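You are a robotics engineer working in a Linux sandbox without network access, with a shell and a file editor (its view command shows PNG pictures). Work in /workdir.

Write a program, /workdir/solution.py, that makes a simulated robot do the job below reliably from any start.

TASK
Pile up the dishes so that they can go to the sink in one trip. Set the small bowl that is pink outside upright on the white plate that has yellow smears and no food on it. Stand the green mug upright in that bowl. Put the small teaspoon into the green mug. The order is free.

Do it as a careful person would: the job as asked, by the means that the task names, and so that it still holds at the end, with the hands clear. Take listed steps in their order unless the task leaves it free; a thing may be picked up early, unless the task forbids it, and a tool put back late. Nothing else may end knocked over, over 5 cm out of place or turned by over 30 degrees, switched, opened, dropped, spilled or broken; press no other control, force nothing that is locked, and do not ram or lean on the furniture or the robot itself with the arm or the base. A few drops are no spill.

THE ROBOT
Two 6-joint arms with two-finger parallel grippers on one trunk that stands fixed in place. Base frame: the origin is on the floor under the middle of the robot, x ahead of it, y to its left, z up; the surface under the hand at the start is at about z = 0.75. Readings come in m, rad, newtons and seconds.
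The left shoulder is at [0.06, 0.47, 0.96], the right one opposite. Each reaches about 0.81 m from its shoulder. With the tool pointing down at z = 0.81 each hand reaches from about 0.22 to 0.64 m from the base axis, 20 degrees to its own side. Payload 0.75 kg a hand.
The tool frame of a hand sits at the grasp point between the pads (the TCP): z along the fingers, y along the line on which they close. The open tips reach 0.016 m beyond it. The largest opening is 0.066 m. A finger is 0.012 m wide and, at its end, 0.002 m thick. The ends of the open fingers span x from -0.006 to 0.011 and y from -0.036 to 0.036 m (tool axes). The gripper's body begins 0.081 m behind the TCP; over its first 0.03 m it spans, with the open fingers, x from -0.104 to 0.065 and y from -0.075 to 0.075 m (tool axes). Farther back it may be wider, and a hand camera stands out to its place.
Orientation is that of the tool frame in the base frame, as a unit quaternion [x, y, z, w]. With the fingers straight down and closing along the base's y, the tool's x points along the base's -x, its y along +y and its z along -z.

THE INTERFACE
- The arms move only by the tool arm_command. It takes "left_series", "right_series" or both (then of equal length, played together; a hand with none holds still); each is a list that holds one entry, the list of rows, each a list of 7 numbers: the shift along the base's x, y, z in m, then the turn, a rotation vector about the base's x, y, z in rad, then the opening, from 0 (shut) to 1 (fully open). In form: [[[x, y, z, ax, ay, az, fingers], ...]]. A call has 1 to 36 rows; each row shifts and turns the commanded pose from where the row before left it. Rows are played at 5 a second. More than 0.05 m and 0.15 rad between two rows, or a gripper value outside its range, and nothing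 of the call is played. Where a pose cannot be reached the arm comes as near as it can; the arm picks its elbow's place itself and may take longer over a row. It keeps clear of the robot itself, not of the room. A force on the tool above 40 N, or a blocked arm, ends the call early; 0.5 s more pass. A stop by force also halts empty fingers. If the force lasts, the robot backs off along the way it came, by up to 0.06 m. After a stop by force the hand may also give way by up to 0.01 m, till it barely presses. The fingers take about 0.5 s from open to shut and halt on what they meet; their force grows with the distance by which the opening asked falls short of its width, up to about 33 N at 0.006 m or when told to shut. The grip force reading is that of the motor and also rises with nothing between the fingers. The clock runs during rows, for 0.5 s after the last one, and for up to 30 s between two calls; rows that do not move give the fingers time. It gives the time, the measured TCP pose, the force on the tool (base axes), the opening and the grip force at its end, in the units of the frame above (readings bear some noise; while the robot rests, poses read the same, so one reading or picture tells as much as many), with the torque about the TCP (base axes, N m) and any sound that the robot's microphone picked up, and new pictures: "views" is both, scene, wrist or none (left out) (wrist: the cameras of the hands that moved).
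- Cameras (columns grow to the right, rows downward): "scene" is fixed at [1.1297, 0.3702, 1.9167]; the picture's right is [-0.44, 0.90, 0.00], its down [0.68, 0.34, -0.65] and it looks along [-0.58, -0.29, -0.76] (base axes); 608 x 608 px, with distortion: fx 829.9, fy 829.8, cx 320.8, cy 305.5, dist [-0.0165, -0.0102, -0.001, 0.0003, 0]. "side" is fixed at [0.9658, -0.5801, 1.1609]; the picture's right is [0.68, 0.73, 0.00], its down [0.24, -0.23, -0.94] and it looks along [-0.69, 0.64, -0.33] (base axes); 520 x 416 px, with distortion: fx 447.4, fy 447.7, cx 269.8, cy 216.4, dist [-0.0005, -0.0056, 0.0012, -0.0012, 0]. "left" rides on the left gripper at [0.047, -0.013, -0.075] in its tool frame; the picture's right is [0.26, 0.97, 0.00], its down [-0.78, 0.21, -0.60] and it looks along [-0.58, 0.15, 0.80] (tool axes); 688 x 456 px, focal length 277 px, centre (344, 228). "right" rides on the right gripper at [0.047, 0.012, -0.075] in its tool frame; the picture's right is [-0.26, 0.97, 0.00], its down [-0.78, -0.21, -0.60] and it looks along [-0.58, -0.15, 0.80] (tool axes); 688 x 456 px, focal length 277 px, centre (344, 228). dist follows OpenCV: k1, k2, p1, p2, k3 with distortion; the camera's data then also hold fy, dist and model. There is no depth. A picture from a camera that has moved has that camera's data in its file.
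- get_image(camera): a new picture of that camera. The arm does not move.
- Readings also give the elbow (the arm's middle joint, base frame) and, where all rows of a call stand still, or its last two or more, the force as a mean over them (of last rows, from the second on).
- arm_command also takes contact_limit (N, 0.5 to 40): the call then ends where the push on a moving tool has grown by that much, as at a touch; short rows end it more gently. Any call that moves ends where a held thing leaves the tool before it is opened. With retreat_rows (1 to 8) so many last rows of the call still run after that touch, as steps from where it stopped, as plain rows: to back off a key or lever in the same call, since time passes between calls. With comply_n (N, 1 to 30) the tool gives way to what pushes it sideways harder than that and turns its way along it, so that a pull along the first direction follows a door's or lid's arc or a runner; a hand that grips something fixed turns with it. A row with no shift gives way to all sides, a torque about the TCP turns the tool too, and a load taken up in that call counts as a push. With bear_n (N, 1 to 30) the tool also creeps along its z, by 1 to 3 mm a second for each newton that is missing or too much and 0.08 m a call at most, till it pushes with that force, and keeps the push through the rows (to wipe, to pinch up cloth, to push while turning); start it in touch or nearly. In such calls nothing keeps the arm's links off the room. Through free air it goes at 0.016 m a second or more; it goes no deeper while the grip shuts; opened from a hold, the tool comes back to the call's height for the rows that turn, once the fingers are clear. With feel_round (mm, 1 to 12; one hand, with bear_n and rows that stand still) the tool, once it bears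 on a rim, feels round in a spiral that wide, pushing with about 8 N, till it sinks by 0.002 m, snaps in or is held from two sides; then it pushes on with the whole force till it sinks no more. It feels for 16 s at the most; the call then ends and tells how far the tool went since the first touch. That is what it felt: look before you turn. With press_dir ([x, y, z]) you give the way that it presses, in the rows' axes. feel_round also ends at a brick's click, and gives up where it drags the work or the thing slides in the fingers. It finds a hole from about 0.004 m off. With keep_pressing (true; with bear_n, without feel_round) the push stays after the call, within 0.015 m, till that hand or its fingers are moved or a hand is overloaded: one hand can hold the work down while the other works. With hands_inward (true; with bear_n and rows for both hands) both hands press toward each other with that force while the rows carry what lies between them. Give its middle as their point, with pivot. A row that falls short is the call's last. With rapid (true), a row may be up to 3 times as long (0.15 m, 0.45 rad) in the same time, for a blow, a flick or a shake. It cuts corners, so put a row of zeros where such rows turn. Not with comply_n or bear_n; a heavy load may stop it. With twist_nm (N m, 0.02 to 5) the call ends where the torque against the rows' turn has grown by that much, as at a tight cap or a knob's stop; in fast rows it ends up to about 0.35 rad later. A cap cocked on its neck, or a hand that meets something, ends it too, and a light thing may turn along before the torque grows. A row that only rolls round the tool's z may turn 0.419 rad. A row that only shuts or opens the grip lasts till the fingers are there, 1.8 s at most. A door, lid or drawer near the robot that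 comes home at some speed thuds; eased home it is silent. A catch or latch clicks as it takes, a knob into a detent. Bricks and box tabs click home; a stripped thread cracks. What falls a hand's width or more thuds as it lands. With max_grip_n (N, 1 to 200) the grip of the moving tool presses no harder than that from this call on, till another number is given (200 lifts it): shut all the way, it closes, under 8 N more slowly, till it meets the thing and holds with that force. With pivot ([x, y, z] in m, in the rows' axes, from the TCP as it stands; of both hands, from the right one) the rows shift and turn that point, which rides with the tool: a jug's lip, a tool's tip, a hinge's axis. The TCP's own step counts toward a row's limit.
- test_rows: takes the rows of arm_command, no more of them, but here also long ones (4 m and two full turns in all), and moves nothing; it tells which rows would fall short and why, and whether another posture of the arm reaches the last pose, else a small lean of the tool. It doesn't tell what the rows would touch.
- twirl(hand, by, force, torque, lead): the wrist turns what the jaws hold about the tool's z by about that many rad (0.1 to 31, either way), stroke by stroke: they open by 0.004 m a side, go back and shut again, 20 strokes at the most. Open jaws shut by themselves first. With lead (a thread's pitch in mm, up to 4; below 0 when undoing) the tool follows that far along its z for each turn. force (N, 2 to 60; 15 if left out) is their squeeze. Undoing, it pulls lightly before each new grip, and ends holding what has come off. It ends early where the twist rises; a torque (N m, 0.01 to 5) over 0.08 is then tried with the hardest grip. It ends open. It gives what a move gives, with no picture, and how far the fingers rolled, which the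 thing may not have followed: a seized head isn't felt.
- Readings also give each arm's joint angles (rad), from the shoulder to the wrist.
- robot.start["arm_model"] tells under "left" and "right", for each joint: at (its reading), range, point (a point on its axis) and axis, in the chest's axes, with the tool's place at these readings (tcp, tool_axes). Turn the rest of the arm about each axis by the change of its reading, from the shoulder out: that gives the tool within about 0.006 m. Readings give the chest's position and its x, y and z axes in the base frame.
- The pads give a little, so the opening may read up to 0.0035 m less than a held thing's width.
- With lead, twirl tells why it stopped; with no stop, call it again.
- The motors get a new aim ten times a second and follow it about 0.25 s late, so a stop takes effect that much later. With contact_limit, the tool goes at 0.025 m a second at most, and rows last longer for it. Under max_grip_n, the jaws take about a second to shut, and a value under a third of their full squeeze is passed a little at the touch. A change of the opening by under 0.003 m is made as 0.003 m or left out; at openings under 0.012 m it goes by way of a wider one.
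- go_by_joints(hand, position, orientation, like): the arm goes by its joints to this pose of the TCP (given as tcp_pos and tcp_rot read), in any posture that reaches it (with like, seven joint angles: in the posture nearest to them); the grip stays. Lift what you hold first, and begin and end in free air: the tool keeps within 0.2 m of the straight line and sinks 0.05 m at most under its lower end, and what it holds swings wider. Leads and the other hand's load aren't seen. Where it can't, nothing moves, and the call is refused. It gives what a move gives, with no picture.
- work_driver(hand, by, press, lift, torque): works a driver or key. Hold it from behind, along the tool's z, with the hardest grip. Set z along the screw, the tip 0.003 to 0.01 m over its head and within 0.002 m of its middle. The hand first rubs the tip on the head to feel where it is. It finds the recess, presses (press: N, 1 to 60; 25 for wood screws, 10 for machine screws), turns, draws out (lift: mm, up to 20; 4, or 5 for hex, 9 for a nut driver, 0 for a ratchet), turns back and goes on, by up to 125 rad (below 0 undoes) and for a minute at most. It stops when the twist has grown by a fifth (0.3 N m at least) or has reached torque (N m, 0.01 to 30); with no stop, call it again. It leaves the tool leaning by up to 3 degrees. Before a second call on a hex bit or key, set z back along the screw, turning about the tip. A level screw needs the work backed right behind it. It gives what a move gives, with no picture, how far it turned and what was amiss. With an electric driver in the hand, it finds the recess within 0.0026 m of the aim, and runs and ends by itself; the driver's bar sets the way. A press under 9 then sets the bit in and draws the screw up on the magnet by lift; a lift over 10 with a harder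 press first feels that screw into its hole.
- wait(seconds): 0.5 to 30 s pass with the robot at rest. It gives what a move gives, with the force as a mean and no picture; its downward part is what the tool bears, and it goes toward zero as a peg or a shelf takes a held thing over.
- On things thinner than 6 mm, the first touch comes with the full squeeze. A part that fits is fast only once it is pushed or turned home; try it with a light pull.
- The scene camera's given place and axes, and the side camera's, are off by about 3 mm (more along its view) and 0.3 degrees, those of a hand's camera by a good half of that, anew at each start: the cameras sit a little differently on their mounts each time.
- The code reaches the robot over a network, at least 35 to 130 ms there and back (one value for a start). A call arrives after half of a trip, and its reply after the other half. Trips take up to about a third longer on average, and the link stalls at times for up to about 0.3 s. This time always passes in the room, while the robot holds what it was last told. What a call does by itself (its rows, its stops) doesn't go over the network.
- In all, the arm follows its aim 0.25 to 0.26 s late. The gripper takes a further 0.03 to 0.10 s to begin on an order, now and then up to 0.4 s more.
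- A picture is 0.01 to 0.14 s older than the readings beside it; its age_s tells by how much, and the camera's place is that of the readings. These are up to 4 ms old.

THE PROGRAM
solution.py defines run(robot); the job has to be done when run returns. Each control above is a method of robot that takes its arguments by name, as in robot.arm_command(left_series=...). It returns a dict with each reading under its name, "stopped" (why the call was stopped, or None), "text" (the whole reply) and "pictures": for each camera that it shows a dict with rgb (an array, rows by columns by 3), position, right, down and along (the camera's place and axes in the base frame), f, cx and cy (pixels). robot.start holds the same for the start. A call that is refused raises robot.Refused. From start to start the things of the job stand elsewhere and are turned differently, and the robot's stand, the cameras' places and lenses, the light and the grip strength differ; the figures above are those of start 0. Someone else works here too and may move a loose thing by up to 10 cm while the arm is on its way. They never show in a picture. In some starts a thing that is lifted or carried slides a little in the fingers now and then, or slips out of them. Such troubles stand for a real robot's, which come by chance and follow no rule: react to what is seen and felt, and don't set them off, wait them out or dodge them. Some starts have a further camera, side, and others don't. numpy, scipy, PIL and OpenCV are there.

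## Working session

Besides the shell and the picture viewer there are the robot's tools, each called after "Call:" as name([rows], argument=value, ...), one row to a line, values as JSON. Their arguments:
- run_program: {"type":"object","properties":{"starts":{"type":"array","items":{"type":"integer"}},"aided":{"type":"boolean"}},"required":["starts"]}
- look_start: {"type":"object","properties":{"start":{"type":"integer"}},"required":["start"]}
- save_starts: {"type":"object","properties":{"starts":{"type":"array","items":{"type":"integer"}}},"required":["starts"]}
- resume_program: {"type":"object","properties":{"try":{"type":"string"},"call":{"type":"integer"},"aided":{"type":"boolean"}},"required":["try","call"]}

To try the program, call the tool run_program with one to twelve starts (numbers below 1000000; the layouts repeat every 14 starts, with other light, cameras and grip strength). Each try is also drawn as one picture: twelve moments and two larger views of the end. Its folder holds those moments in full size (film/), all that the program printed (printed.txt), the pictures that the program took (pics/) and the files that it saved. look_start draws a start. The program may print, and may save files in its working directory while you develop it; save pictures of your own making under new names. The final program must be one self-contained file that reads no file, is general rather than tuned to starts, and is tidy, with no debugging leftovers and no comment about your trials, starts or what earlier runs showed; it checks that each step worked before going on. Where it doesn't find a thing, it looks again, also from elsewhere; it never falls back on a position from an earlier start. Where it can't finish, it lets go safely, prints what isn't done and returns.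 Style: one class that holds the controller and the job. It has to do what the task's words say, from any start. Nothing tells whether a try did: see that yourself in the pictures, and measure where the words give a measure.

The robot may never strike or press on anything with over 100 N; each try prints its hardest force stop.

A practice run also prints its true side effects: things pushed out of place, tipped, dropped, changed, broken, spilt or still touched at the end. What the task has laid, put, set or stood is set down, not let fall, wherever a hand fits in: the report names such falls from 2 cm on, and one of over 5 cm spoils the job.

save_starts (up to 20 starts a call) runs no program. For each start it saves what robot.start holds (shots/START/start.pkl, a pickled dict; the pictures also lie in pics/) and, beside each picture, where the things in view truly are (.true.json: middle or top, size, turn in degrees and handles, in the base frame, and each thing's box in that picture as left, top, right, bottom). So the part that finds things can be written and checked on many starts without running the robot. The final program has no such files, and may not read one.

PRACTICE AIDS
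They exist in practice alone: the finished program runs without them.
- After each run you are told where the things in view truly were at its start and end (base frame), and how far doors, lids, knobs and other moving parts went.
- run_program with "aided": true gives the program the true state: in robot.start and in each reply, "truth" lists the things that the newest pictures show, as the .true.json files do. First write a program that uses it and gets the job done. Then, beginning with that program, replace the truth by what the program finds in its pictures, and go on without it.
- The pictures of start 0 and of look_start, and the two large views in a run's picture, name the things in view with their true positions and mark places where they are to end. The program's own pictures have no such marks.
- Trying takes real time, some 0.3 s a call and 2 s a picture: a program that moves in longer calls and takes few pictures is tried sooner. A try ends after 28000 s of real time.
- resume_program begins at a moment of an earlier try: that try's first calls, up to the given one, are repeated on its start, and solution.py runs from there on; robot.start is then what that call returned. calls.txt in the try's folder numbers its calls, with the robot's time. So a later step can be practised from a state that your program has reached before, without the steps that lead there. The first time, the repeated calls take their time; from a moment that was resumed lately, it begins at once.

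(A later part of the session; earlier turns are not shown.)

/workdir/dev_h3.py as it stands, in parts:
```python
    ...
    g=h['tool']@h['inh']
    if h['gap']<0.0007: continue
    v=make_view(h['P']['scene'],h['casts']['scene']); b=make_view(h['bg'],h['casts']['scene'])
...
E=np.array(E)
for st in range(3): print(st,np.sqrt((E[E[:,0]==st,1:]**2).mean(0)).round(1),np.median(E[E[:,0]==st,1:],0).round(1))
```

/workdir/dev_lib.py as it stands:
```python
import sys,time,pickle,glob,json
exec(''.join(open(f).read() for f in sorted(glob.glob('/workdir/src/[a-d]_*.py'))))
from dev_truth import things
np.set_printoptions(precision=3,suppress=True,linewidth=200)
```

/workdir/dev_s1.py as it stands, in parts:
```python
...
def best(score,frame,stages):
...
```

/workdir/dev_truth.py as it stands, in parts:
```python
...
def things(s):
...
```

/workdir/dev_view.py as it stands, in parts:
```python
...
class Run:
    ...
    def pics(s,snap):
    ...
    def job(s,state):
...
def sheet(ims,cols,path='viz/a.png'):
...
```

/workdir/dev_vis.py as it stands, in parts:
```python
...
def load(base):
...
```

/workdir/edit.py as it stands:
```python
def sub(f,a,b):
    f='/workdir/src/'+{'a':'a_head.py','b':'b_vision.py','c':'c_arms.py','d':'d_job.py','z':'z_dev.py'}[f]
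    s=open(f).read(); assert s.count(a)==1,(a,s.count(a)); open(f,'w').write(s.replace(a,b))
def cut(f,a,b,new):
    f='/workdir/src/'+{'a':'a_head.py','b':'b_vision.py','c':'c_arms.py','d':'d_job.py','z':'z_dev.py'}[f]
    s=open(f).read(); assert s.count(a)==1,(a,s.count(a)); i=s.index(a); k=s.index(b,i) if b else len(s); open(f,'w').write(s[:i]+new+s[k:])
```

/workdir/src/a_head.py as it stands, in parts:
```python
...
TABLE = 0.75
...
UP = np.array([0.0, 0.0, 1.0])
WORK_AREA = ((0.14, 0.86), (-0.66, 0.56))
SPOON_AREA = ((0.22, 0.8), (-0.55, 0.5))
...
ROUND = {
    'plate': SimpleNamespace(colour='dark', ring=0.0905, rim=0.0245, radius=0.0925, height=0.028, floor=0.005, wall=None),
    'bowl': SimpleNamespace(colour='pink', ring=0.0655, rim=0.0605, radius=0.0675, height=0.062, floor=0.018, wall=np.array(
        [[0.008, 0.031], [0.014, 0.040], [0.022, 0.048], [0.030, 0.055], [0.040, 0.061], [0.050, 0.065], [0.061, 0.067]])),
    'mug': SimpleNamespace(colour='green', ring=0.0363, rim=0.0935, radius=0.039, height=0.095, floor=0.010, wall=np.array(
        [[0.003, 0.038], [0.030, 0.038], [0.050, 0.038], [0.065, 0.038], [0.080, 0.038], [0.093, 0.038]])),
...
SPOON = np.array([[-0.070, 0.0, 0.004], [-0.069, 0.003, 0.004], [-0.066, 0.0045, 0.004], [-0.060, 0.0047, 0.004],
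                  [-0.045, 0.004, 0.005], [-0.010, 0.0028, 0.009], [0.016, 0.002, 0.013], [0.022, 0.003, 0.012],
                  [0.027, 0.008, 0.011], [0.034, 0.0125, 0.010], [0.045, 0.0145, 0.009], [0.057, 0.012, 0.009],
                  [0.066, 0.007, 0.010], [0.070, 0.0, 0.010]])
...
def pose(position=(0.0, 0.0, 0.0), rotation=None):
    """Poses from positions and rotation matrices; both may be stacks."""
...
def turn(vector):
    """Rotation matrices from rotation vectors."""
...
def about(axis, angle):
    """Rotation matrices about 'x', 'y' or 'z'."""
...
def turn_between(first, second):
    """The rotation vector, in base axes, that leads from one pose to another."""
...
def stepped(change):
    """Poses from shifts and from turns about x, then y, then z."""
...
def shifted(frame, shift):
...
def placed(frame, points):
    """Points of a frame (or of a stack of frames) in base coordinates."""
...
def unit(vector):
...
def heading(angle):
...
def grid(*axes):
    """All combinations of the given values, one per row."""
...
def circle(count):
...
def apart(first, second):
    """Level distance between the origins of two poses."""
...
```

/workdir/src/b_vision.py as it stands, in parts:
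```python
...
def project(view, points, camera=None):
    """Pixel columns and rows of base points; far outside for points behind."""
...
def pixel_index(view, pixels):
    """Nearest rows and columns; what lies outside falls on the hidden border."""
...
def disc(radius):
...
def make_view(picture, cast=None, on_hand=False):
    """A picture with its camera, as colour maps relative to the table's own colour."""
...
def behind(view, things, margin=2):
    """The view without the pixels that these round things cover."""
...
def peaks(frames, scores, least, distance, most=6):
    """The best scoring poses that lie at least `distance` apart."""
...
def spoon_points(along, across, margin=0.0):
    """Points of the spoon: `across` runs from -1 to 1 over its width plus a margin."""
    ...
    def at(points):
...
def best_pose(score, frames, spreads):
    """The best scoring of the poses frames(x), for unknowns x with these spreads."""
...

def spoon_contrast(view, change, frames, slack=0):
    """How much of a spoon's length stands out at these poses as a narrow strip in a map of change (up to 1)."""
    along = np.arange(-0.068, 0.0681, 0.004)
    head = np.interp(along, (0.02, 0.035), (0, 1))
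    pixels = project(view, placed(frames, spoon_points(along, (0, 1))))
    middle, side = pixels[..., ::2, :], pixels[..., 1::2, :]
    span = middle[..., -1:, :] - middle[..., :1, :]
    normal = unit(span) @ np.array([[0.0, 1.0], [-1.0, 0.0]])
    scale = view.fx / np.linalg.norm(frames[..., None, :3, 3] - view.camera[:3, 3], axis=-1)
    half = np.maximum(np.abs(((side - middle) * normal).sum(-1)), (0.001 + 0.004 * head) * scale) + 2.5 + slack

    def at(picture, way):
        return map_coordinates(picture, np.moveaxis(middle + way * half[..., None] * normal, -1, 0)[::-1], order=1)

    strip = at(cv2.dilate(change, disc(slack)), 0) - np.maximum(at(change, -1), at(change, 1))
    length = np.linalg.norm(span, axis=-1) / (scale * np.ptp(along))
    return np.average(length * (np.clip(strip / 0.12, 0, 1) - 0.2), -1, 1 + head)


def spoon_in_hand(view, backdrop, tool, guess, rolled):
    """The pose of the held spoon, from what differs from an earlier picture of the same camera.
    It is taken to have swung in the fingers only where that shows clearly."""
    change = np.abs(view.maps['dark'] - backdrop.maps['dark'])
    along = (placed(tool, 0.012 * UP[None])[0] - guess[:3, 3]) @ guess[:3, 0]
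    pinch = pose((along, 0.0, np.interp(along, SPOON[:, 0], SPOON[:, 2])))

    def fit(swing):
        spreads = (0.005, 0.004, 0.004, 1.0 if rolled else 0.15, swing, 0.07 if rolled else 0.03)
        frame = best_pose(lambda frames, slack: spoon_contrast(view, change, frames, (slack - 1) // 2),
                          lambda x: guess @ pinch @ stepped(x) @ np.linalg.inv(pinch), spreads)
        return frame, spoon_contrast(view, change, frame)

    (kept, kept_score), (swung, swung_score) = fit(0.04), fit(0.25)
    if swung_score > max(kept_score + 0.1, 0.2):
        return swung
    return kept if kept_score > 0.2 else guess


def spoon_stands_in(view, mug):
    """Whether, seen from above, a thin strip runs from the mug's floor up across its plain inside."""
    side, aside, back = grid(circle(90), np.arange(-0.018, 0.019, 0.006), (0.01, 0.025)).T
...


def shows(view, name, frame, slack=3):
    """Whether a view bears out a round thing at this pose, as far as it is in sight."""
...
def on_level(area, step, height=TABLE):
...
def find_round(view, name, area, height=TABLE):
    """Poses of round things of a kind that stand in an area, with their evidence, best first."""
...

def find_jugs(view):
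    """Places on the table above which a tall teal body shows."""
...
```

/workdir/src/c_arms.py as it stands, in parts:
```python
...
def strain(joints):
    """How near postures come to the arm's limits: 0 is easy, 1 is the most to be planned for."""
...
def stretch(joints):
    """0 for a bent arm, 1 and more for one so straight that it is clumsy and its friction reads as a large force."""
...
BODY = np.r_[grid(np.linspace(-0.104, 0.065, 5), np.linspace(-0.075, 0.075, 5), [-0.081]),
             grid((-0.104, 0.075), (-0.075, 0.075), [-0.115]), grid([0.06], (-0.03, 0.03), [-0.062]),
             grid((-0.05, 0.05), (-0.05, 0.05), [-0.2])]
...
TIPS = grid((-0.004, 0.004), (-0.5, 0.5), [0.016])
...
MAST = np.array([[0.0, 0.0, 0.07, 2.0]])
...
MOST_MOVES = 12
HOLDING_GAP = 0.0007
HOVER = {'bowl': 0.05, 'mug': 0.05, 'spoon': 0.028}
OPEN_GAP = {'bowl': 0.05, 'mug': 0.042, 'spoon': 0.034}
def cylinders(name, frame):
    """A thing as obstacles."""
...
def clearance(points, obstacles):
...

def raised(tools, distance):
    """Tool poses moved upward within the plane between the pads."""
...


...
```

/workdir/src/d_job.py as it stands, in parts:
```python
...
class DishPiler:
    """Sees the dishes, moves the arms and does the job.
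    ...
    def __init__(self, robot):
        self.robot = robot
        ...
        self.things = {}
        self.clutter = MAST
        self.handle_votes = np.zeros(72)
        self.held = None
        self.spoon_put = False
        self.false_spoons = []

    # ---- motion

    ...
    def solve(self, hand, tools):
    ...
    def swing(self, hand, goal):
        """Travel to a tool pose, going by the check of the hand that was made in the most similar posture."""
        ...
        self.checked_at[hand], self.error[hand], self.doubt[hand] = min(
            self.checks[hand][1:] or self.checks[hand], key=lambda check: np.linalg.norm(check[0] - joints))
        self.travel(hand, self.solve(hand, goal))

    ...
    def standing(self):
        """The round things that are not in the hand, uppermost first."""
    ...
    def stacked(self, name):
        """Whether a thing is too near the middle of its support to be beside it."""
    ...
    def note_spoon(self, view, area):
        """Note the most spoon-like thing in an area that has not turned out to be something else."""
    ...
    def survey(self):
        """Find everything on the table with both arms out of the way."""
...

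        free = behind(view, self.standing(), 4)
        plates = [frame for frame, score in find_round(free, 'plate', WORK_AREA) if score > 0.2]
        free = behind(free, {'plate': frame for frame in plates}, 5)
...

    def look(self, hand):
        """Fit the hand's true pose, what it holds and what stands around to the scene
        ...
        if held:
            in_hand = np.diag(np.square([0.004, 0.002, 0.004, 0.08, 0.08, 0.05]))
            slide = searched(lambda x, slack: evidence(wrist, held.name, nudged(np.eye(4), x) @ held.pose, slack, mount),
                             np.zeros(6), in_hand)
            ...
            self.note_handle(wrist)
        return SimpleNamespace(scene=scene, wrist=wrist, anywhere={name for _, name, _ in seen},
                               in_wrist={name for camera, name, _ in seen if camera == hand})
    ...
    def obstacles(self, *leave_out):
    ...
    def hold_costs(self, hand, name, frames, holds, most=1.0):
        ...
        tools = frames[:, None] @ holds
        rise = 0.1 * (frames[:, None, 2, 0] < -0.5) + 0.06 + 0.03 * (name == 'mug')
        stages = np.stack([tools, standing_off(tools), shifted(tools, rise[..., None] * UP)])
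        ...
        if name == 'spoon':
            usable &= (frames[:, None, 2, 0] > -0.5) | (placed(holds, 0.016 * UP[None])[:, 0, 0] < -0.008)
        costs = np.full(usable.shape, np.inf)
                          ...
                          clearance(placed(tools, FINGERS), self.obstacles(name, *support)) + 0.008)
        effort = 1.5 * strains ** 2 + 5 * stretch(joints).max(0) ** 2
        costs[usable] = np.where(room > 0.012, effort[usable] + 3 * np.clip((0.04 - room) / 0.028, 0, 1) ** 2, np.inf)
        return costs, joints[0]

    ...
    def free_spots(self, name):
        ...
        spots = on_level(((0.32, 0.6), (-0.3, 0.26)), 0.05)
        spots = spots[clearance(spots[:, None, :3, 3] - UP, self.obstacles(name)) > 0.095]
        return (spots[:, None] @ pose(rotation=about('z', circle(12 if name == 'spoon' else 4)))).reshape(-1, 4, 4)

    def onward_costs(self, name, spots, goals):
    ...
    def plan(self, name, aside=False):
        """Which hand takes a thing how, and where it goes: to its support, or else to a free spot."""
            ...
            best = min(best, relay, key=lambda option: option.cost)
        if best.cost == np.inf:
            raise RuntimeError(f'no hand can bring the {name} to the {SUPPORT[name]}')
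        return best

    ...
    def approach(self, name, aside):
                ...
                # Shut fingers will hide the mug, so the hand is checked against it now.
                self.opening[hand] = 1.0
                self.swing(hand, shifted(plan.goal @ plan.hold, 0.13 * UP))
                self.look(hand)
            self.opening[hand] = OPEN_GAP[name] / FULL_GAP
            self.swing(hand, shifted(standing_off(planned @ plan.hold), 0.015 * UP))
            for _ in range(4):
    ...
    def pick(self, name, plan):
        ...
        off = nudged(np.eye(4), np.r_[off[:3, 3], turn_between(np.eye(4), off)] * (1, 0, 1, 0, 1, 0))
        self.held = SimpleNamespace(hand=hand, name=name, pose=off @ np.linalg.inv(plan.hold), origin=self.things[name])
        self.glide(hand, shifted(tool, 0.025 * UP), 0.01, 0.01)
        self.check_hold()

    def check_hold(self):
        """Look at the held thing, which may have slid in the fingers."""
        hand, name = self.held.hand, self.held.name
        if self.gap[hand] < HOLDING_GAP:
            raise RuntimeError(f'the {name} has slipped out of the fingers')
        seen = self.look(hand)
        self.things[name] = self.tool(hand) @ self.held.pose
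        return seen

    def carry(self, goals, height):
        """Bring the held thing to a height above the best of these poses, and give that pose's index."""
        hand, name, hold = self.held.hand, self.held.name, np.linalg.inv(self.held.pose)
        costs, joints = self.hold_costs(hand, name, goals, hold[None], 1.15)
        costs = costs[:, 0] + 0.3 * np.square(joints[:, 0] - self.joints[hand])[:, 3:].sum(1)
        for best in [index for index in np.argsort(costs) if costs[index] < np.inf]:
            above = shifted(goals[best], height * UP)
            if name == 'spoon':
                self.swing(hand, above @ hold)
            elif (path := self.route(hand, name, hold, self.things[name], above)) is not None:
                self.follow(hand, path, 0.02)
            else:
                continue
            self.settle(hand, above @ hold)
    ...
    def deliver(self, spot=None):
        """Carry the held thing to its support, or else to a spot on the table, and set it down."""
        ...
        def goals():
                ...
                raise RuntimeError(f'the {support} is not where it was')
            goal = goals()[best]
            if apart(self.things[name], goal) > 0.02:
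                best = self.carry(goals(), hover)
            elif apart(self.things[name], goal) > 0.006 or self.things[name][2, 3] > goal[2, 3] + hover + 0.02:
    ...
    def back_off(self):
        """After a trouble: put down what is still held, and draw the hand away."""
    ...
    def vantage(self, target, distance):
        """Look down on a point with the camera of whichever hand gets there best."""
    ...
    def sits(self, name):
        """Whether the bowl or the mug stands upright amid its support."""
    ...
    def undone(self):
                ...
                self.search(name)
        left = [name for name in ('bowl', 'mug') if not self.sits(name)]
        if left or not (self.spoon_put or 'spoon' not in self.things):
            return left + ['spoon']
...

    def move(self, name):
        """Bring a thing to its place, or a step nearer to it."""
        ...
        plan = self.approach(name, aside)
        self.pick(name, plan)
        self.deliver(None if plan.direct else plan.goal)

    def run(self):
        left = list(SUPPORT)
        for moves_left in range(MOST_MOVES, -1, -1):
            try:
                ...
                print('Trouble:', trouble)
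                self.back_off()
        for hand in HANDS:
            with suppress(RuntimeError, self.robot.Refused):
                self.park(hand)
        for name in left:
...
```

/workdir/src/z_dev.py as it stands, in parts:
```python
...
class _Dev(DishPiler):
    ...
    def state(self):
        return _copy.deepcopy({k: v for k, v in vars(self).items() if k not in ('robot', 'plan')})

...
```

```bash
cd /workdir; cat > dev_plan2.py <<'E'
from dev_lib import *
class R: pass
for s in map(int,sys.argv[1:]):
    r=R(); r.start=pickle.load(open(f'shots/{s}/start.pkl','rb'))
    r.get_image=lambda camera: r.start
    j=DishPiler(r); j.park=lambda h:None; j.survey(); j.things['bowl']=j.plan('bowl').goal; T0=dict(j.things)
    print(s,'mug',j.things['mug'][:2,3].round(2),end=' ')
    for order in (('spoon',),('mug','spoon')):
      j.things=dict(T0); print(' |',end='')
      for n in order:
        for k in range(3):
            try: p=j.plan(n)
            except RuntimeError as e: print('  ',e,end=''); break
            a=j.things[n]@p.hold; b=p.goal@p.hold
            print(' %s %s %.1f'%(n[0],p.hand[0],p.cost),'' if p.direct else 'R','e%.1f/%.1f%s'%(j.solve(p.hand,a)[2],j.solve(p.hand,b)[2],'' if n!='spoon' or not p.direct else ' up' if b[2,0]>0 else ' dn'),end=';')
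            j.things[n]=p.goal
            if p.direct: break
    print()
E
python dev_plan2.py $(seq 0 13)
```

```text
0 mug [0.51 0.02]  | s r 7.9 R e1.0/1.3; s r 1.6  e1.1/1.3 up; | m l 1.6  e1.1/1.6; s r 7.6 R e1.0/0.9; s l 0.5  e1.1/1.5 up;
1 mug [ 0.62 -0.05]  | s r 3.3  e1.5/1.3 up; | m r 3.5  e0.9/2.2; s r 0.3  e1.1/1.6 up;
2 mug [0.48 0.04]  | s r 6.0 R e1.0/1.1; s r 0.3  e1.2/1.2 up; | m r 1.9  e1.1/2.4; s r 5.9 R e1.0/1.1; s r 0.4  e1.1/1.9 up;
3 mug [0.53 0.17]  | s r 5.8 R e1.0/1.4; s l 0.6  e1.3/1.4 up; | m l 3.4  e1.1/1.0; s r 5.8 R e1.0/1.0; s l 1.0  e1.6/1.1 dn;
4 mug [0.58 0.13]  | s r 15.2 R e1.5/0.7; s l 0.3  e1.9/1.2 up; | m l 1.6  e1.3/1.6; s r 4.4 R e0.9/1.2; s r 0.5  e1.0/1.3 dn;
5 mug [0.43 0.08]  | s r 2.6  e1.0/1.2 up; | m l 1.9  e1.7/1.1; s r 1.3  e1.0/2.0 up;
6 mug [0.65 0.13]  | s r 6.8 R e1.0/0.9; s l 2.0  e1.0/1.2 dn; | m l 2.7  e1.1/1.8; s r 5.1 R e1.0/1.2; s r 0.5  e1.4/1.9 up;
7 mug [0.52 0.12]  | s r 3.3  e1.0/0.9 dn; | m l 1.6  e1.5/1.1; s r 1.0  e1.0/1.8 up;
8 mug [ 0.66 -0.08]  | s r 5.8 R e1.1/1.1; s r 1.1  e1.9/1.1 dn; | m r 6.7  e0.8/2.3; s r 5.1 R e1.1/1.4; s r 0.4  e1.2/1.8 up;
9 mug [ 0.57 -0.02]  | s r 0.5  e1.3/1.1 up; | m r 2.7  e1.0/2.3; s r 0.3  e1.3/1.9 up;
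10 mug [ 0.52 -0.22]  | s r 2.5  e0.8/1.4 up; | m r 1.1  e1.4/2.3; s r 1.0  e1.1/2.0 up;
11 mug [0.66 0.1 ]  | s r 5.4 R e1.3/1.0; s l 1.1  e1.7/1.0 dn; | m l 4.6  e1.0/1.5; s r 0.3  e1.2/1.4 up;
12 mug [ 0.51 -0.04]  |   no hand can bring the spoon to the mug | m r 1.7  e1.1/2.0; s r 4.1  e0.8/1.7 up;
13 mug [0.59 0.11]  | s r 7.0 R e1.5/0.9; s l 0.3  e1.8/1.3 up; | m l 1.6  e1.2/1.4; s r 3.8 R e1.0/1.2; s r 0.5  e1.2/1.4 up;
```

```bash
cd /workdir; python - <<'E'
from edit import *
cut('b','    strip = at(cv2.dilate(change','def spoon_in_hand','''    on = at(cv2.dilate(change, disc(slack + 1)), 0)
    strip = np.clip((on - np.maximum(at(change, -1), at(change, 1))) / 0.12, 0, 1)
    length = np.linalg.norm(span, axis=-1) / (scale * np.ptp(along))
    return np.average(length * strip - 0.4 * np.clip(1 - on / 0.1, 0, 1), -1, 1 + 2 * head)


''')
sub('b','+ 2.5 + slack','+ 3 + slack')
E
sed -i "s/if h\['gap'\]<0.0007: continue/if h['gap']<0.0007 or g[2,0]>-0.5 or g[2,3]<0.9: continue/; s/for st in range(3)/for st in (1,)/" dev_h3.py; python dev_h3.py
cat > dev_h5.py <<'E'
from dev_h1 import *
# start the fit from wrongly pivoted guesses; how far is the tip from the unperturbed fit?
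out=[]
for h in H:
    g=h['tool']@h['inh']
    if h['gap']<0.0007 or g[2,0]>-0.5 or g[2,3]<0.9 or h['tag'].endswith('35'): continue
    v=make_view(h['P']['scene'],h['casts']['scene']); b=make_view(h['bg'],h['casts']['scene'])
    f=spoon_in_hand(v,b,h['tool'],g,h['gap']<0.0035); tip=lambda f:placed(f,SPOON[-1:])[0]
    p=placed(h['tool'],0.012*UP[None])[0]; y=h['tool'][:3,1]*np.sign(h['tool'][:3,1]@g[:3,1]); r=[]
    for a in (0.2,-0.2,-0.4,-0.6):
        g2=pose(p,turn(a*y))@pose(-p)@g
        r.append(np.linalg.norm((tip(spoon_in_hand(v,b,h['tool'],g2,h['gap']<0.0035))-tip(f))[:2])*1000)
    out.append(r)
    if max(r)>15: print(h['tag'][4:],h['n'],np.round(r))
print(np.median(out,0),(np.array(out)>20).mean(0))
E
python dev_h5.py
```

```text
start1 106 1 g1.8 sc 0.84 ang  6  6 tip 19 10
start1 109 1 g1.8 sc 0.85 ang  5  5 tip 14  5
start28 265 1 g1.8 sc 0.79 ang 10  8 tip 19 14
start28 269 1 g1.8 sc 0.80 ang 13 16 tip 25 29
start30 169 1 g6.8 sc 0.66 ang  2 32 tip  9 59
start35 112 1 g7.3 sc 0.48 ang 23 20 tip 41 28
start35 118 1 g7.3 sc 0.40 ang 22 19 tip 40 30
start39 131 1 g7.1 sc 0.86 ang  7  2 tip 15  7
start39 135 1 g7.1 sc 0.80 ang 10  6 tip 17  5
1 [13.4 14.8 10.9 11.   7.1  8.6] [6.6 7.1 6.8 5.1 3.6 4.4]
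start1 106 [22. 10. 18.  7.]
start1 109 [10. 12. 22. 11.]
start2 131 [ 1.  7. 60. 61.]
start2 135 [ 3. 59. 60. 61.]
start7 202 [10. 10. 20. 36.]
start7 206 [11.  9. 22. 31.]
start8 175 [ 5.  4.  1. 57.]
start8 238 [ 5.  8. 13. 62.]
start8 318 [ 7.  5. 15. 60.]
start30 165 [ 6.  2. 65. 69.]
start30 169 [ 10.   1. 116. 118.]
start41 159 [ 6.  1.  3. 62.]
[4.972 4.998 4.937 7.5  ] [0.029 0.029 0.176 0.294]
```

```bash
cd /workdir; python - <<'E'
s=open('dev_h5.py').read()
s=s.replace("if max(r)>15: print(h['tag'][4:],h['n'],np.round(r))","print('%.2f'%abs(unit((v.camera[:3,3]-p)*(1,1,0))@y),h['tag'][9:],'%.1f'%(unit((v.camera[:3,3]-p)*(1,1,0))@h['tool'][:3,2]),np.round(r).astype(int))")
open('dev_h5.py','w').write(s)
E
python dev_h5.py | sort | paste - -
```

```text
0.02 41 0.9 [5 2 1 1]	0.03 41 0.9 [ 6  1  3 62]
0.07 4 0.9 [ 6  9  4 13]	0.08 4 0.9 [ 9 10 10  8]
0.22 30 0.9 [ 10   1 116 118]	0.22 30 0.9 [ 6  2 65 69]
0.46 7 -0.8 [10 10 20 36]	0.46 7 -0.8 [11  9 22 31]
0.70 38 0.6 [6 7 2 2]	0.71 38 0.6 [3 7 2 4]
0.75 2 0.6 [ 1  7 60 61]	0.75 2 0.6 [ 3 59 60 61]
0.78 6 0.5 [3 8 0 2]	0.79 31 -0.6 [13  3  1  2]
0.79 31 -0.6 [2 5 1 2]	0.79 6 0.5 [1 3 1 0]
0.85 40 0.3 [ 5  6  4 10]	0.85 40 0.3 [12  4  5  5]
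0.94 33 0.3 [ 2  4  5 11]	0.94 33 0.3 [ 4  9  7 11]
0.98 8 -0.2 [ 5  4  1 57]	0.98 8 -0.2 [ 5  8 13 62]
0.98 8 -0.2 [ 7  5 15 60]	0.98 8 -0.2 [2 4 1 4]
0.98 8 -0.2 [2 4 3 2]	0.99 1 -0.1 [10 12 22 11]
0.99 1 -0.1 [22 10 18  7]	0.99 8 -0.2 [1 3 1 2]
1.00 28 0.1 [13  2  6  7]	1.00 28 0.1 [3 9 6 3]
1.00 32 0.0 [3 5 5 4]	1.00 32 0.0 [3 6 8 9]
1.00 39 0.0 [2 3 2 1]	1.00 39 0.0 [4 2 2 4]
[4.972 4.998 4.937 7.5  ] [0.029 0.029 0.176 0.294]	
```

```bash
cd /workdir; cat > dev_h6.py <<'E'
from dev_h1 import *
ims=[]
for h in H:
    if f"{h['tag'][9:]}:{h['n']}" not in sys.argv[1:]: continue
    g=h['tool']@h['inh']; v=make_view(h['P']['scene'],h['casts']['scene']); b=make_view(h['bg'],h['casts']['scene']); d=np.abs(v.maps['dark']-b.maps['dark'])
    p=placed(h['tool'],0.012*UP[None])[0]; y=h['tool'][:3,1]*np.sign(h['tool'][:3,1]@g[:3,1])
    for a in (0,-0.4):
        g2=pose(p,turn(a*y))@pose(-p)@g; f=spoon_in_hand(v,b,h['tool'],g2,h['gap']<0.0035); print(spoon_contrast(v,d,f))
        D=np.dstack([np.clip(d*400,0,255).astype(np.uint8)]*3); D=cv2.resize(D,None,fx=3,fy=3,interpolation=cv2.INTER_CUBIC)
        for fr,col in ((g2,(0,0,255)),(f,(255,255,0))):
            for u in project(v,placed(fr,spoon_points(np.arange(-.07,.0701,.01),(0,)))): cv2.circle(D,tuple(int(k) for k in (u+0.5)*3),2,col,-1)
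        c=project(v,g[None,:3,3])[0]*3; ims.append(cv2.getRectSubPix(D,(280,330),tuple(map(float,c))))
sheet(ims,4)
E
python dev_h6.py 2:135 1:106
```

```text
0.8419332156381693
0.8717865344217162
0.5331339506899261
0.7057304897795038
```

View /workdir/viz/a.png

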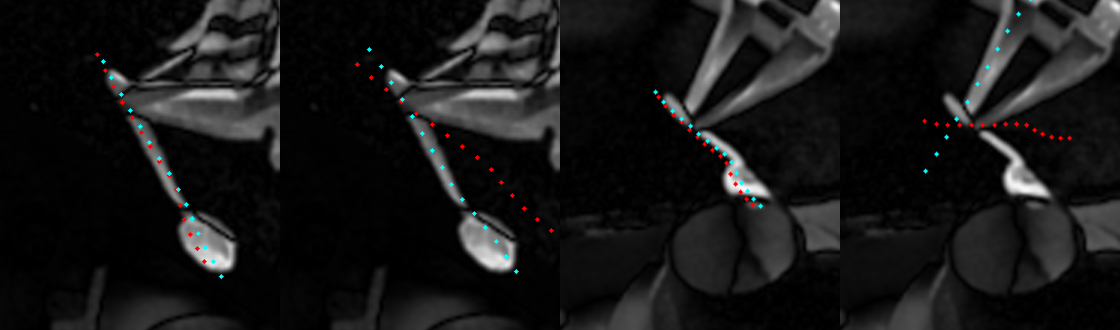

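```bash
cd /workdir; python - <<'E'
from edit import *
cut('b','def spoon_contrast(','def spoon_stands_in(','''def spoon_contrast(view, change, frames, slack=0):
    """How much of a spoon's length stands out at these poses as a narrow strip in a map of change (up to 1)."""
    along = np.arange(-0.068, 0.0681, 0.004)
    head = np.interp(along, (0.02, 0.035), (0, 1))
    pixels = project(view, placed(frames, spoon_points(along, (0, 1)) - 0.003 * np.repeat(head, 2)[:, None] * UP))
    middle, side = pixels[..., ::2, :], pixels[..., 1::2, :]
    span = middle[..., -1:, :] - middle[..., :1, :]
    normal = unit(span) @ np.array([[0.0, 1.0], [-1.0, 0.0]])
    scale = view.fx / np.linalg.norm(frames[..., None, :3, 3] - view.camera[:3, 3], axis=-1)
    half = np.maximum(np.abs(((side - middle) * normal).sum(-1)), (0.001 + 0.004 * head) * scale) + 3 + slack

    def at(picture, way):
        return map_coordinates(picture, np.moveaxis(middle + way * half[..., None] * normal, -1, 0)[::-1], order=1)

    on = at(cv2.dilate(change, disc(slack + 1)), 0)
    strip = np.clip((on - np.maximum(at(change, -1), at(change, 1))) / 0.12, 0, 1)
    length = np.linalg.norm(span, axis=-1) / (scale * np.ptp(along))
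    return np.average(length * strip - 0.4 * np.clip(1 - on / 0.1, 0, 1), -1, 1 + 2 * head)


def side_on(view, frames):
    """1 where a camera sees a hanging spoon from the side, 0 where it faces the camera."""
    return np.abs((unit((view.camera[:3, 3] - frames[..., :3, 3]) * (1, 1, 0)) * frames[..., :3, 1]).sum(-1))


def spoon_in_hand(view, backdrop, tool, guess, rolled):
    """The pose of the hanging spoon, from what differs from an earlier picture of the same camera.
    It is taken to have swung in the fingers only where that shows clearly."""
    change = np.abs(view.maps['dark'] - backdrop.maps['dark'])
    along = (placed(tool, 0.012 * UP[None])[0] - guess[:3, 3]) @ guess[:3, 0]
    pinch = pose((along, 0.0, np.interp(along, SPOON[:, 0], SPOON[:, 2])))

    def fit(swing):
        spreads = np.array([0.005, 0.004, 0.004, 1.0 if rolled else 0.15, swing, 0.07 if rolled else 0.03])
        frame = best_pose(lambda frames, slack: spoon_contrast(view, change, frames, (slack - 1) // 2),
                          lambda x: guess @ pinch @ stepped(np.clip(x, -2.5 * spreads, 2.5 * spreads)) @ np.linalg.inv(pinch),
                          spreads)
        return frame, spoon_contrast(view, change, frame)

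    (kept, kept_score), (swung, swung_score) = fit(0.04), fit(0.25)
    if side_on(view, tool) > 0.4 and swung_score > max(kept_score + 0.1, 0.3):
        return swung
    return kept if kept_score > 0.3 else guess


''')
E
python dev_h3.py; python dev_h5.py | sort | tail -n +7 | paste - -
```

```text
start1 106 1 g1.8 sc 0.85 ang  6  4 tip 19  7
start1 109 1 g1.8 sc 0.86 ang  5  6 tip 14  3
start28 265 1 g1.8 sc 0.79 ang 10  9 tip 19 17
start28 269 1 g1.8 sc 0.80 ang 13 17 tip 25 31
start35 112 1 g7.3 sc 0.47 ang 23 20 tip 41 31
start35 118 1 g7.3 sc 0.39 ang 22 19 tip 40 30
start39 131 1 g7.1 sc 0.87 ang  7  3 tip 15  6
start39 135 1 g7.1 sc 0.82 ang 10  7 tip 17  7
1 [13.4 11.4 10.9 11.2  7.1  7.1] [6.6 7.3 6.8 5.2 3.6 4. ]
0.46 7 -0.8 [ 7 12 26 11]	0.46 7 -0.8 [10 11 21 12]
0.70 38 0.6 [8 3 1 4]	0.71 38 0.6 [ 1 11  1  2]
0.75 2 0.6 [ 1  1 60 60]	0.75 2 0.6 [ 1  4  7 64]
0.78 6 0.5 [2 9 2 2]	0.79 31 -0.6 [2 3 1 1]
0.79 31 -0.6 [5 8 4 3]	0.79 6 0.5 [1 4 0 1]
0.85 40 0.3 [1 3 5 9]	0.85 40 0.3 [3 2 5 7]
0.94 33 0.3 [ 1 10  7  9]	0.94 33 0.3 [1 9 5 9]
0.98 8 -0.2 [ 2 11  1 54]	0.98 8 -0.2 [ 7 10  1  1]
0.98 8 -0.2 [ 8  7 13 56]	0.98 8 -0.2 [13  3  2 59]
0.98 8 -0.2 [4 4 5 8]	0.99 1 -0.1 [ 4 11 19 10]
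0.99 1 -0.1 [ 8 13 12 10]	0.99 8 -0.2 [ 6  4 11  6]
1.00 28 0.1 [ 3 11  8  4]	1.00 28 0.1 [1 6 3 2]
1.00 32 0.0 [ 2  5  7 10]	1.00 32 0.0 [0 6 5 6]
1.00 39 0.0 [ 5  4  2 78]	1.00 39 0.0 [5 2 3 1]
[4.493 8.692 6.108 9.32 ] [0.029 0.    0.265 0.353]	
```

```bash
cd /workdir; python - <<'E'
from edit import *
cut('b','def spoon_in_hand(','def spoon_stands_in(','''def swung_spoon(view, backdrop, tool, guess):
    """The pose of the hanging spoon if it has clearly swung in the fingers, else None.
    `backdrop` is an earlier view of the same camera."""
    change = np.abs(view.maps['dark'] - backdrop.maps['dark'])
    along = (placed(tool, 0.012 * UP[None])[0] - guess[:3, 3]) @ guess[:3, 0]
    pinch = pose((along, 0.0, np.interp(along, SPOON[:, 0], SPOON[:, 2])))

    def fit(swing):
        spreads = np.array([0.005, 0.004, 0.004, 0.15, swing, 0.03])
        frame = best_pose(lambda frames, slack: spoon_contrast(view, change, frames, (slack - 1) // 2),
                          lambda x: guess @ pinch @ stepped(np.clip(x, -2.5 * spreads, 2.5 * spreads)) @ np.linalg.inv(pinch),
                          spreads)
        return frame, spoon_contrast(view, change, frame)

    frame, score = fit(0.25)
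    return frame if side_on(view, tool) > 0.4 and score > max(fit(0.03)[1] + 0.1, 0.3) else None


''')
cut('b','def find_jugs(',None,'''def find_painted(view, painted, radius, height, distance):
    """Places on the table above which a body of this size and paint shows."""
    spots = on_level(WORK_AREA, radius / 2)
    body = np.concatenate([radius * heading(circle(6)) + level * UP for level in np.linspace(0, height, 4)])
    index = pixel_index(view, project(view, placed(spots, body)))
    scores = np.where(view.clear[index], 2.0 * painted[index] - 1, 0).mean(-1)
    return [frame for frame, _ in peaks(spots, scores, 0.3, distance, most=3)]


def find_clutter(view):
    """The other things on the table, as upright cylinders."""
    plates = [frame for frame, score in find_round(view, 'plate', WORK_AREA) if score > 0.2]
    for frame in plates:
        view = behind(view, {'plate': frame}, 5)
    cups = [frame for frame, score in find_round(view, 'cup', WORK_AREA) if score > 0.4]
    jugs = find_painted(view, (view.maps['teal'] > 0.05) & ~view.painted['green'], 0.04, 0.12, 0.15)
    trifles = find_painted(view, view.painted['pink'] & view.open_to['pink'], 0.012, 0.02, 0.08)
    kinds = ((plates, 0.1, 0.045), (cups, 0.05, 0.1), (jugs, 0.1, 0.24), (trifles, 0.05, 0.035))
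    return np.reshape([[*frame[:2, 3], radius, TABLE + height] for frames, radius, height in kinds for frame in frames], (-1, 4)), view


def bare(view, spots, radius):
    """Whether the table round these spots is in sight and free of sharp edges."""
    marked = (cv2.morphologyEx(view.maps['dark'], cv2.MORPH_GRADIENT, disc(1)) > 0.14) | ~view.open_to['dark']
    points = grid(*[np.arange(-radius, radius, 0.004)] * 2, [0.0])
    points = points[np.linalg.norm(points, axis=1) < radius]
    return marked[pixel_index(view, project(view, placed(spots, points)))].sum(-1) < 5


def unseen(view, points):
    """Whether points are as low as a cup's rim, at places where a cup would not be fully in the picture."""
    pixels = project(view, points)
    return (points[..., 2] < TABLE + 0.125) & ((pixels < 15) | (pixels > np.subtract(view.clear.shape[::-1], 15))).any(-1)
''')
cut('d',"        free = behind(view, self.standing(), 4)\n        plates","    def look(",'''        clutter, free = find_clutter(behind(view, self.standing(), 4))
        self.backdrop, self.clutter = view, np.r_[MAST, clutter]
        self.things.pop('spoon', None)
        self.note_spoon(free, SPOON_AREA)

''')
sub('d',"        self.clutter = MAST\n","        self.backdrop, self.clutter = None, MAST\n")
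sub('d',"        self.false_spoons = []\n\n    # ---- motion","        self.spoon_found, self.false_spoons = None, []\n        self.vain_searches = 0\n\n    # ---- motion")
sub('d',"key=lambda check: np.linalg.norm(check[0] - joints))","key=lambda check: np.linalg.norm((check[0] - joints) * (1, 1, 1, 1, 1, 0.2)))")
sub('d','''            in_hand = np.diag(np.square([0.004, 0.002, 0.004, 0.08, 0.08, 0.05]))
''','''            downward = -read[2, :3] * (1, 0, 1)
            in_hand = np.diag(np.square([0.003, 0.002, 0.003, 0.08, 0.08, 0.05]))
            in_hand[:3, :3] += np.outer(downward, downward) * 0.011 ** 2
''')
sub('d','''        effort = 1.5 * strains ** 2 + 5 * stretch(joints).max(0) ** 2
        costs[usable] = np.where(room > 0.012, effort[usable] + 3 * np.clip((0.04 - room) / 0.028, 0, 1) ** 2, np.inf)
''','''        risk = 3 * np.clip((0.04 - room) / 0.028, 0, 1) ** 2 + 1.5 * unseen(self.backdrop, placed(tools, BODY)).any(-1)
        effort = 1.5 * strains ** 2 + 5 * stretch(joints).max(0) ** 2
        if name == 'spoon':
            effort += 3 * hanging * np.clip(1 - side_on(self.backdrop, frames)[:, None] / 0.8, 0, 1) ** 2
        costs[usable] = np.where(room > 0.012, effort[usable] + risk, np.inf)
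''')
sub('d',"        rise = 0.1 * (frames[:, None, 2, 0] < -0.5) + 0.06","        hanging = frames[:, None, 2, 0] < -0.5\n        rise = 0.1 * hanging + 0.06")
sub('d',"usable &= (frames[:, None, 2, 0] > -0.5) | (placed","usable &= ~hanging | (placed")
sub('d','''self.obstacles(name)) > 0.095]
''','''self.obstacles(name)) > 0.095]
        spots = spots[bare(self.backdrop, spots, 0.08)]
''')
sub('d','''                self.opening[hand] = 1.0
                self.swing(hand, shifted(plan.goal @ plan.hold, 0.13 * UP))
''','''                self.opening[hand] = 1.0
                tool = shifted(plan.goal @ plan.hold, 0.13 * UP)
                camera_up = tool @ pose(rotation=about('z', np.pi * (tool[2, 0] < 0)))
                self.swing(hand, camera_up if strain(self.solve(hand, camera_up)) < 1.2 else tool)
''')
cut('d','    def check_hold(self):','    def carry(','''    def check_hold(self):
        """Look at the held thing, which may have slid in the fingers."""
        held = self.held
        if self.gap[held.hand] < HOLDING_GAP:
            raise RuntimeError(f'the {held.name} has slipped out of the fingers')
        seen = self.look(held.hand)
        tool = self.tool(held.hand)
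        frame = tool @ held.pose
        if held.name == 'spoon' and frame[2, 0] < -0.5 and clearance(placed(frame, SPOON[-1:]), self.obstacles()) > 0.005:
            if (swung := swung_spoon(seen.scene, self.backdrop, tool, frame)) is not None:
                held.pose = np.linalg.inv(tool) @ swung
        self.things[held.name] = tool @ held.pose
        return seen

    def held_badly(self):
        """Whether the spoon has rolled onto its edge, or a dish has slid down to the fingertips."""
        held = self.held
        if held.name == 'spoon':
            return self.gap[held.hand] < ROLLED_GAP
        return overlap(held.name, np.linalg.inv(held.pose)) < min(held.overlap - 0.008, 0.014)

''')
sub('d',"pose=off @ np.linalg.inv(plan.hold), origin=self.things[name])","pose=off @ np.linalg.inv(plan.hold),\n                                    origin=self.things[name], overlap=overlap(name, plan.hold))")
sub('c','def raised(','''def overlap(name, hold):
    """How far the fingertips reach down over a dish's rim."""
    return ROUND[name].height - placed(hold, TIPS * (1, 0, 1))[:, 2].mean() if name in ROUND else 0.0


def raised(''')
sub('c',"HOLDING_GAP = 0.0007\n","HOLDING_GAP, ROLLED_GAP = 0.0007, 0.003\n")
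sub('d','''            goal = goals()[best]
            if apart(self.things[name], goal) > 0.02:
''','''            if support == 'mug' and self.held_badly():
                raise RuntimeError('the spoon has rolled in the fingers')
            goal = goals()[best]
            if apart(self.things[name], goal) > 0.02 or np.linalg.norm(turn_between(self.things[name], goal)) > 0.25:
''')
sub('d','''        self.pick(name, plan)
        self.deliver(None if plan.direct else plan.goal)
''','''        self.pick(name, plan)
        if self.held_badly() and self.held.origin[2, 3] < TABLE + 0.01 and (plan.direct or name != 'spoon'):
            self.deliver(self.held.origin)
        else:
            self.deliver(None if plan.direct else plan.goal)
''')
cut('d',"        left = [name for name in ('bowl', 'mug') if not self.sits(name)]\n","    def move(",'''        spoon_in_doubt = self.spoon_put or 'spoon' not in self.things
        if self.sits('bowl') and self.stacked('mug') and (spoon_in_doubt or not self.sits('mug')):
            seen = self.vantage(self.things['mug'][:3, 3] + ROUND['mug'].height * UP, 0.16)
            if seen and not self.sits('mug'):
                seen = self.look(seen.hand)
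            self.spoon_put = bool(seen) and spoon_stands_in(seen.wrist, self.things['mug'])
        left = [name for name in ('bowl', 'mug') if not self.sits(name)]
        return left + ['spoon'] * bool(left or not self.spoon_put)

''')
sub('d',"return SimpleNamespace(scene=scene, wrist=wrist, anywhere","return SimpleNamespace(hand=hand, scene=scene, wrist=wrist, anywhere")
sub('d',"        self.false_spoons = []\n        raise RuntimeError(f'the {name} was not found')","        self.false_spoons = []\n        self.vain_searches += 1\n        raise RuntimeError(f'the {name} was not found')")
sub('d',"                self.back_off()\n        for hand","                self.back_off()\n                if self.vain_searches == 2:\n                    break\n        for hand")
sub('d','''        if best.cost == np.inf:
            raise''','''        if best.cost == np.inf:
            self.false_spoons += [self.spoon_found] * (name == 'spoon')
            raise''')
sub('z',"if k not in ('robot', 'plan')","if k not in ('robot', 'plan', 'backdrop')")
E
cat > dev_s9.py <<'E'
from dev_view import *
# replay held looks: in-hand estimate vs truth
class Rob:
    def __init__(s,P): s.P=P
    def get_image(s,camera): return {'pictures':{camera:s.P[camera]}}
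E=[]
for d in sorted(glob.glob('runs/*/log.pkl')):
    tag=d.split('/')[1]
    if int(tag[:3])<int(sys.argv[1]): continue
    R=Run(tag)
    for sn in R.looks:
        kind,hand,n,before,after,T=sn
        h=before['held']
        if kind!='look' or not h or h.name=='spoon' or n>160: continue
        j=R.job(before); j.robot=Rob(R.pics(sn)); j.look(hand); nm=h.name
        c={'bowl':(0,0,.031),'mug':(.019,0,.0475)}[nm]
        jo=R.job(after)
        e=[(placed(x.tool(hand)@x.held.pose,np.array([c]))[0]-T[nm]['centre'])[2]*1000 for x in (jo,j)]
        o=[overlap(nm,np.linalg.inv(x.pose))*1000 for x in (h,jo.held,j.held)]
        E.append(e)
        if max(np.abs(e))>6 or o[2]<15: print(tag[4:],n+2,nm,'g%.1f'%(1000*j.gap[hand]),'dz old/new',np.round(e),'overlap before/old/new',np.round(o))
print(np.sqrt(np.mean(np.square(E),0)),len(E))
E
python dev_s9.py 13
```

```text
start28 17 bowl g10.4 dz old/new [ 1. -6.] overlap before/old/new [29. 27. 20.]
start28 112 mug g6.2 dz old/new [10.  2.] overlap before/old/new [37. 28. 15.]
start30 18 bowl g9.7 dz old/new [-6. -7.] overlap before/old/new [29. 26. 26.]
start30 53 mug g7.6 dz old/new [-0. -8.] overlap before/old/new [33. 32. 28.]
start30 124 mug g4.7 dz old/new [2. 8.] overlap before/old/new [26. 26. 24.]
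start32 17 bowl g10.3 dz old/new [-2. -8.] overlap before/old/new [29. 27. 22.]
start33 23 bowl g3.0 dz old/new [ 0. -8.] overlap before/old/new [30. 18. 14.]
start35 17 bowl g9.7 dz old/new [-5. -9.] overlap before/old/new [30. 25. 20.]
start35 21 bowl g3.0 dz old/new [13.  9.] overlap before/old/new [25. 25. 23.]
start35 24 bowl g3.0 dz old/new [13. 11.] overlap before/old/new [25. 25. 23.]
start36 18 bowl g9.4 dz old/new [-5. -8.] overlap before/old/new [29. 28. 25.]
start36 23 bowl g9.4 dz old/new [-4. -8.] overlap before/old/new [28. 26. 24.]
start36 50 mug g6.8 dz old/new [-2. -3.] overlap before/old/new [18. 15. 14.]
start36 55 mug g6.5 dz old/new [5. 1.] overlap before/old/new [15. 16. 14.]
start37 22 bowl g2.7 dz old/new [ 3. -1.] overlap before/old/new [27. 20. 13.]
start37 26 bowl g2.7 dz old/new [ 1. -2.] overlap before/old/new [20. 18. 12.]
start37 30 bowl g2.7 dz old/new [ 2. -6.] overlap before/old/new [18. 16. 10.]
start37 56 mug g3.9 dz old/new [15.  5.] overlap before/old/new [23. 14.  6.]
start38 23 bowl g9.3 dz old/new [-0. -6.] overlap before/old/new [31. 31. 29.]
start38 31 bowl g9.3 dz old/new [-2. -7.] overlap before/old/new [31. 32. 29.]
start40 24 bowl g9.6 dz old/new [ -6. -11.] overlap before/old/new [27. 26. 20.]
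start41 20 bowl g3.8 dz old/new [ 8. -3.] overlap before/old/new [30. 27. 18.]
[3.555 3.789] 104
```

```bash
cd /workdir && ls && wc -l src/*.py && cat build.sh && cat show.sh && cat edit.py
```

```text
build.sh
dev_b1.py
dev_c1.py
dev_e1.py
dev_h1.py
dev_h2.py
dev_h3.py
dev_h4.py
dev_h5.py
dev_h6.py
dev_kin.py
dev_lib.py
dev_log.py
dev_m1.py
dev_m2.py
dev_m3.py
dev_m4.py
dev_m5.py
dev_p1.py
dev_p2.py
dev_p3.py
dev_p4.py
dev_p5.py
dev_p6.py
dev_p7.py
dev_plan.py
dev_plan2.py
dev_q1.py
dev_s1.py
dev_s2.py
dev_s3.py
dev_s4.py
dev_s5.py
dev_s6.py
dev_s7.py
dev_s8.py
dev_s9.py
dev_show.py
dev_t1.py
dev_t2.py
dev_truth.py
dev_v1.py
dev_view.py
dev_vis.py
dev_w.py
edit.py
pics
runs
shots
show.sh
solution.py
src
start0
viz
  125 src/a_head.py
  502 src/b_vision.py
  180 src/c_arms.py
  684 src/d_job.py
   53 src/y_exp.py
  117 src/z_dev.py
 1661 total
#!/bin/sh
cd /workdir
case "$1" in
final) cat src/[a-d]_*.py > solution.py;;
exp) cat src/[a-d]_*.py src/z_dev.py src/y_exp.py > solution.py;;
*) cat src/[a-d]_*.py src/z_dev.py > solution.py;;
esac
python -c "import ast;ast.parse(open('solution.py').read())" && wc -l solution.py
#!/bin/sh
# show.sh RUN FROM WIDTH : compact printed log
f=$(ls -d /workdir/runs/$1*|head -1)/printed.txt
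tail -n +${2:-1} $f | grep -v '^    ' | sed -E 's/ p \([^)]*\)(\[[^]]*\])?//; s/0\.([0-9]{3})/.\1/g; s/ e\[[^]]*\] r\[[^]]*\]//; s/ look//' | cut -c1-${3:-150}
def sub(f,a,b):
    f='/workdir/src/'+{'a':'a_head.py','b':'b_vision.py','c':'c_arms.py','d':'d_job.py','z':'z_dev.py'}[f]
    s=open(f).read(); assert s.count(a)==1,(a,s.count(a)); open(f,'w').write(s.replace(a,b))
def cut(f,a,b,new):
    f='/workdir/src/'+{'a':'a_head.py','b':'b_vision.py','c':'c_arms.py','d':'d_job.py','z':'z_dev.py'}[f]
    s=open(f).read(); assert s.count(a)==1,(a,s.count(a)); i=s.index(a); k=s.index(b,i) if b else len(s); open(f,'w').write(s[:i]+new+s[k:])
```

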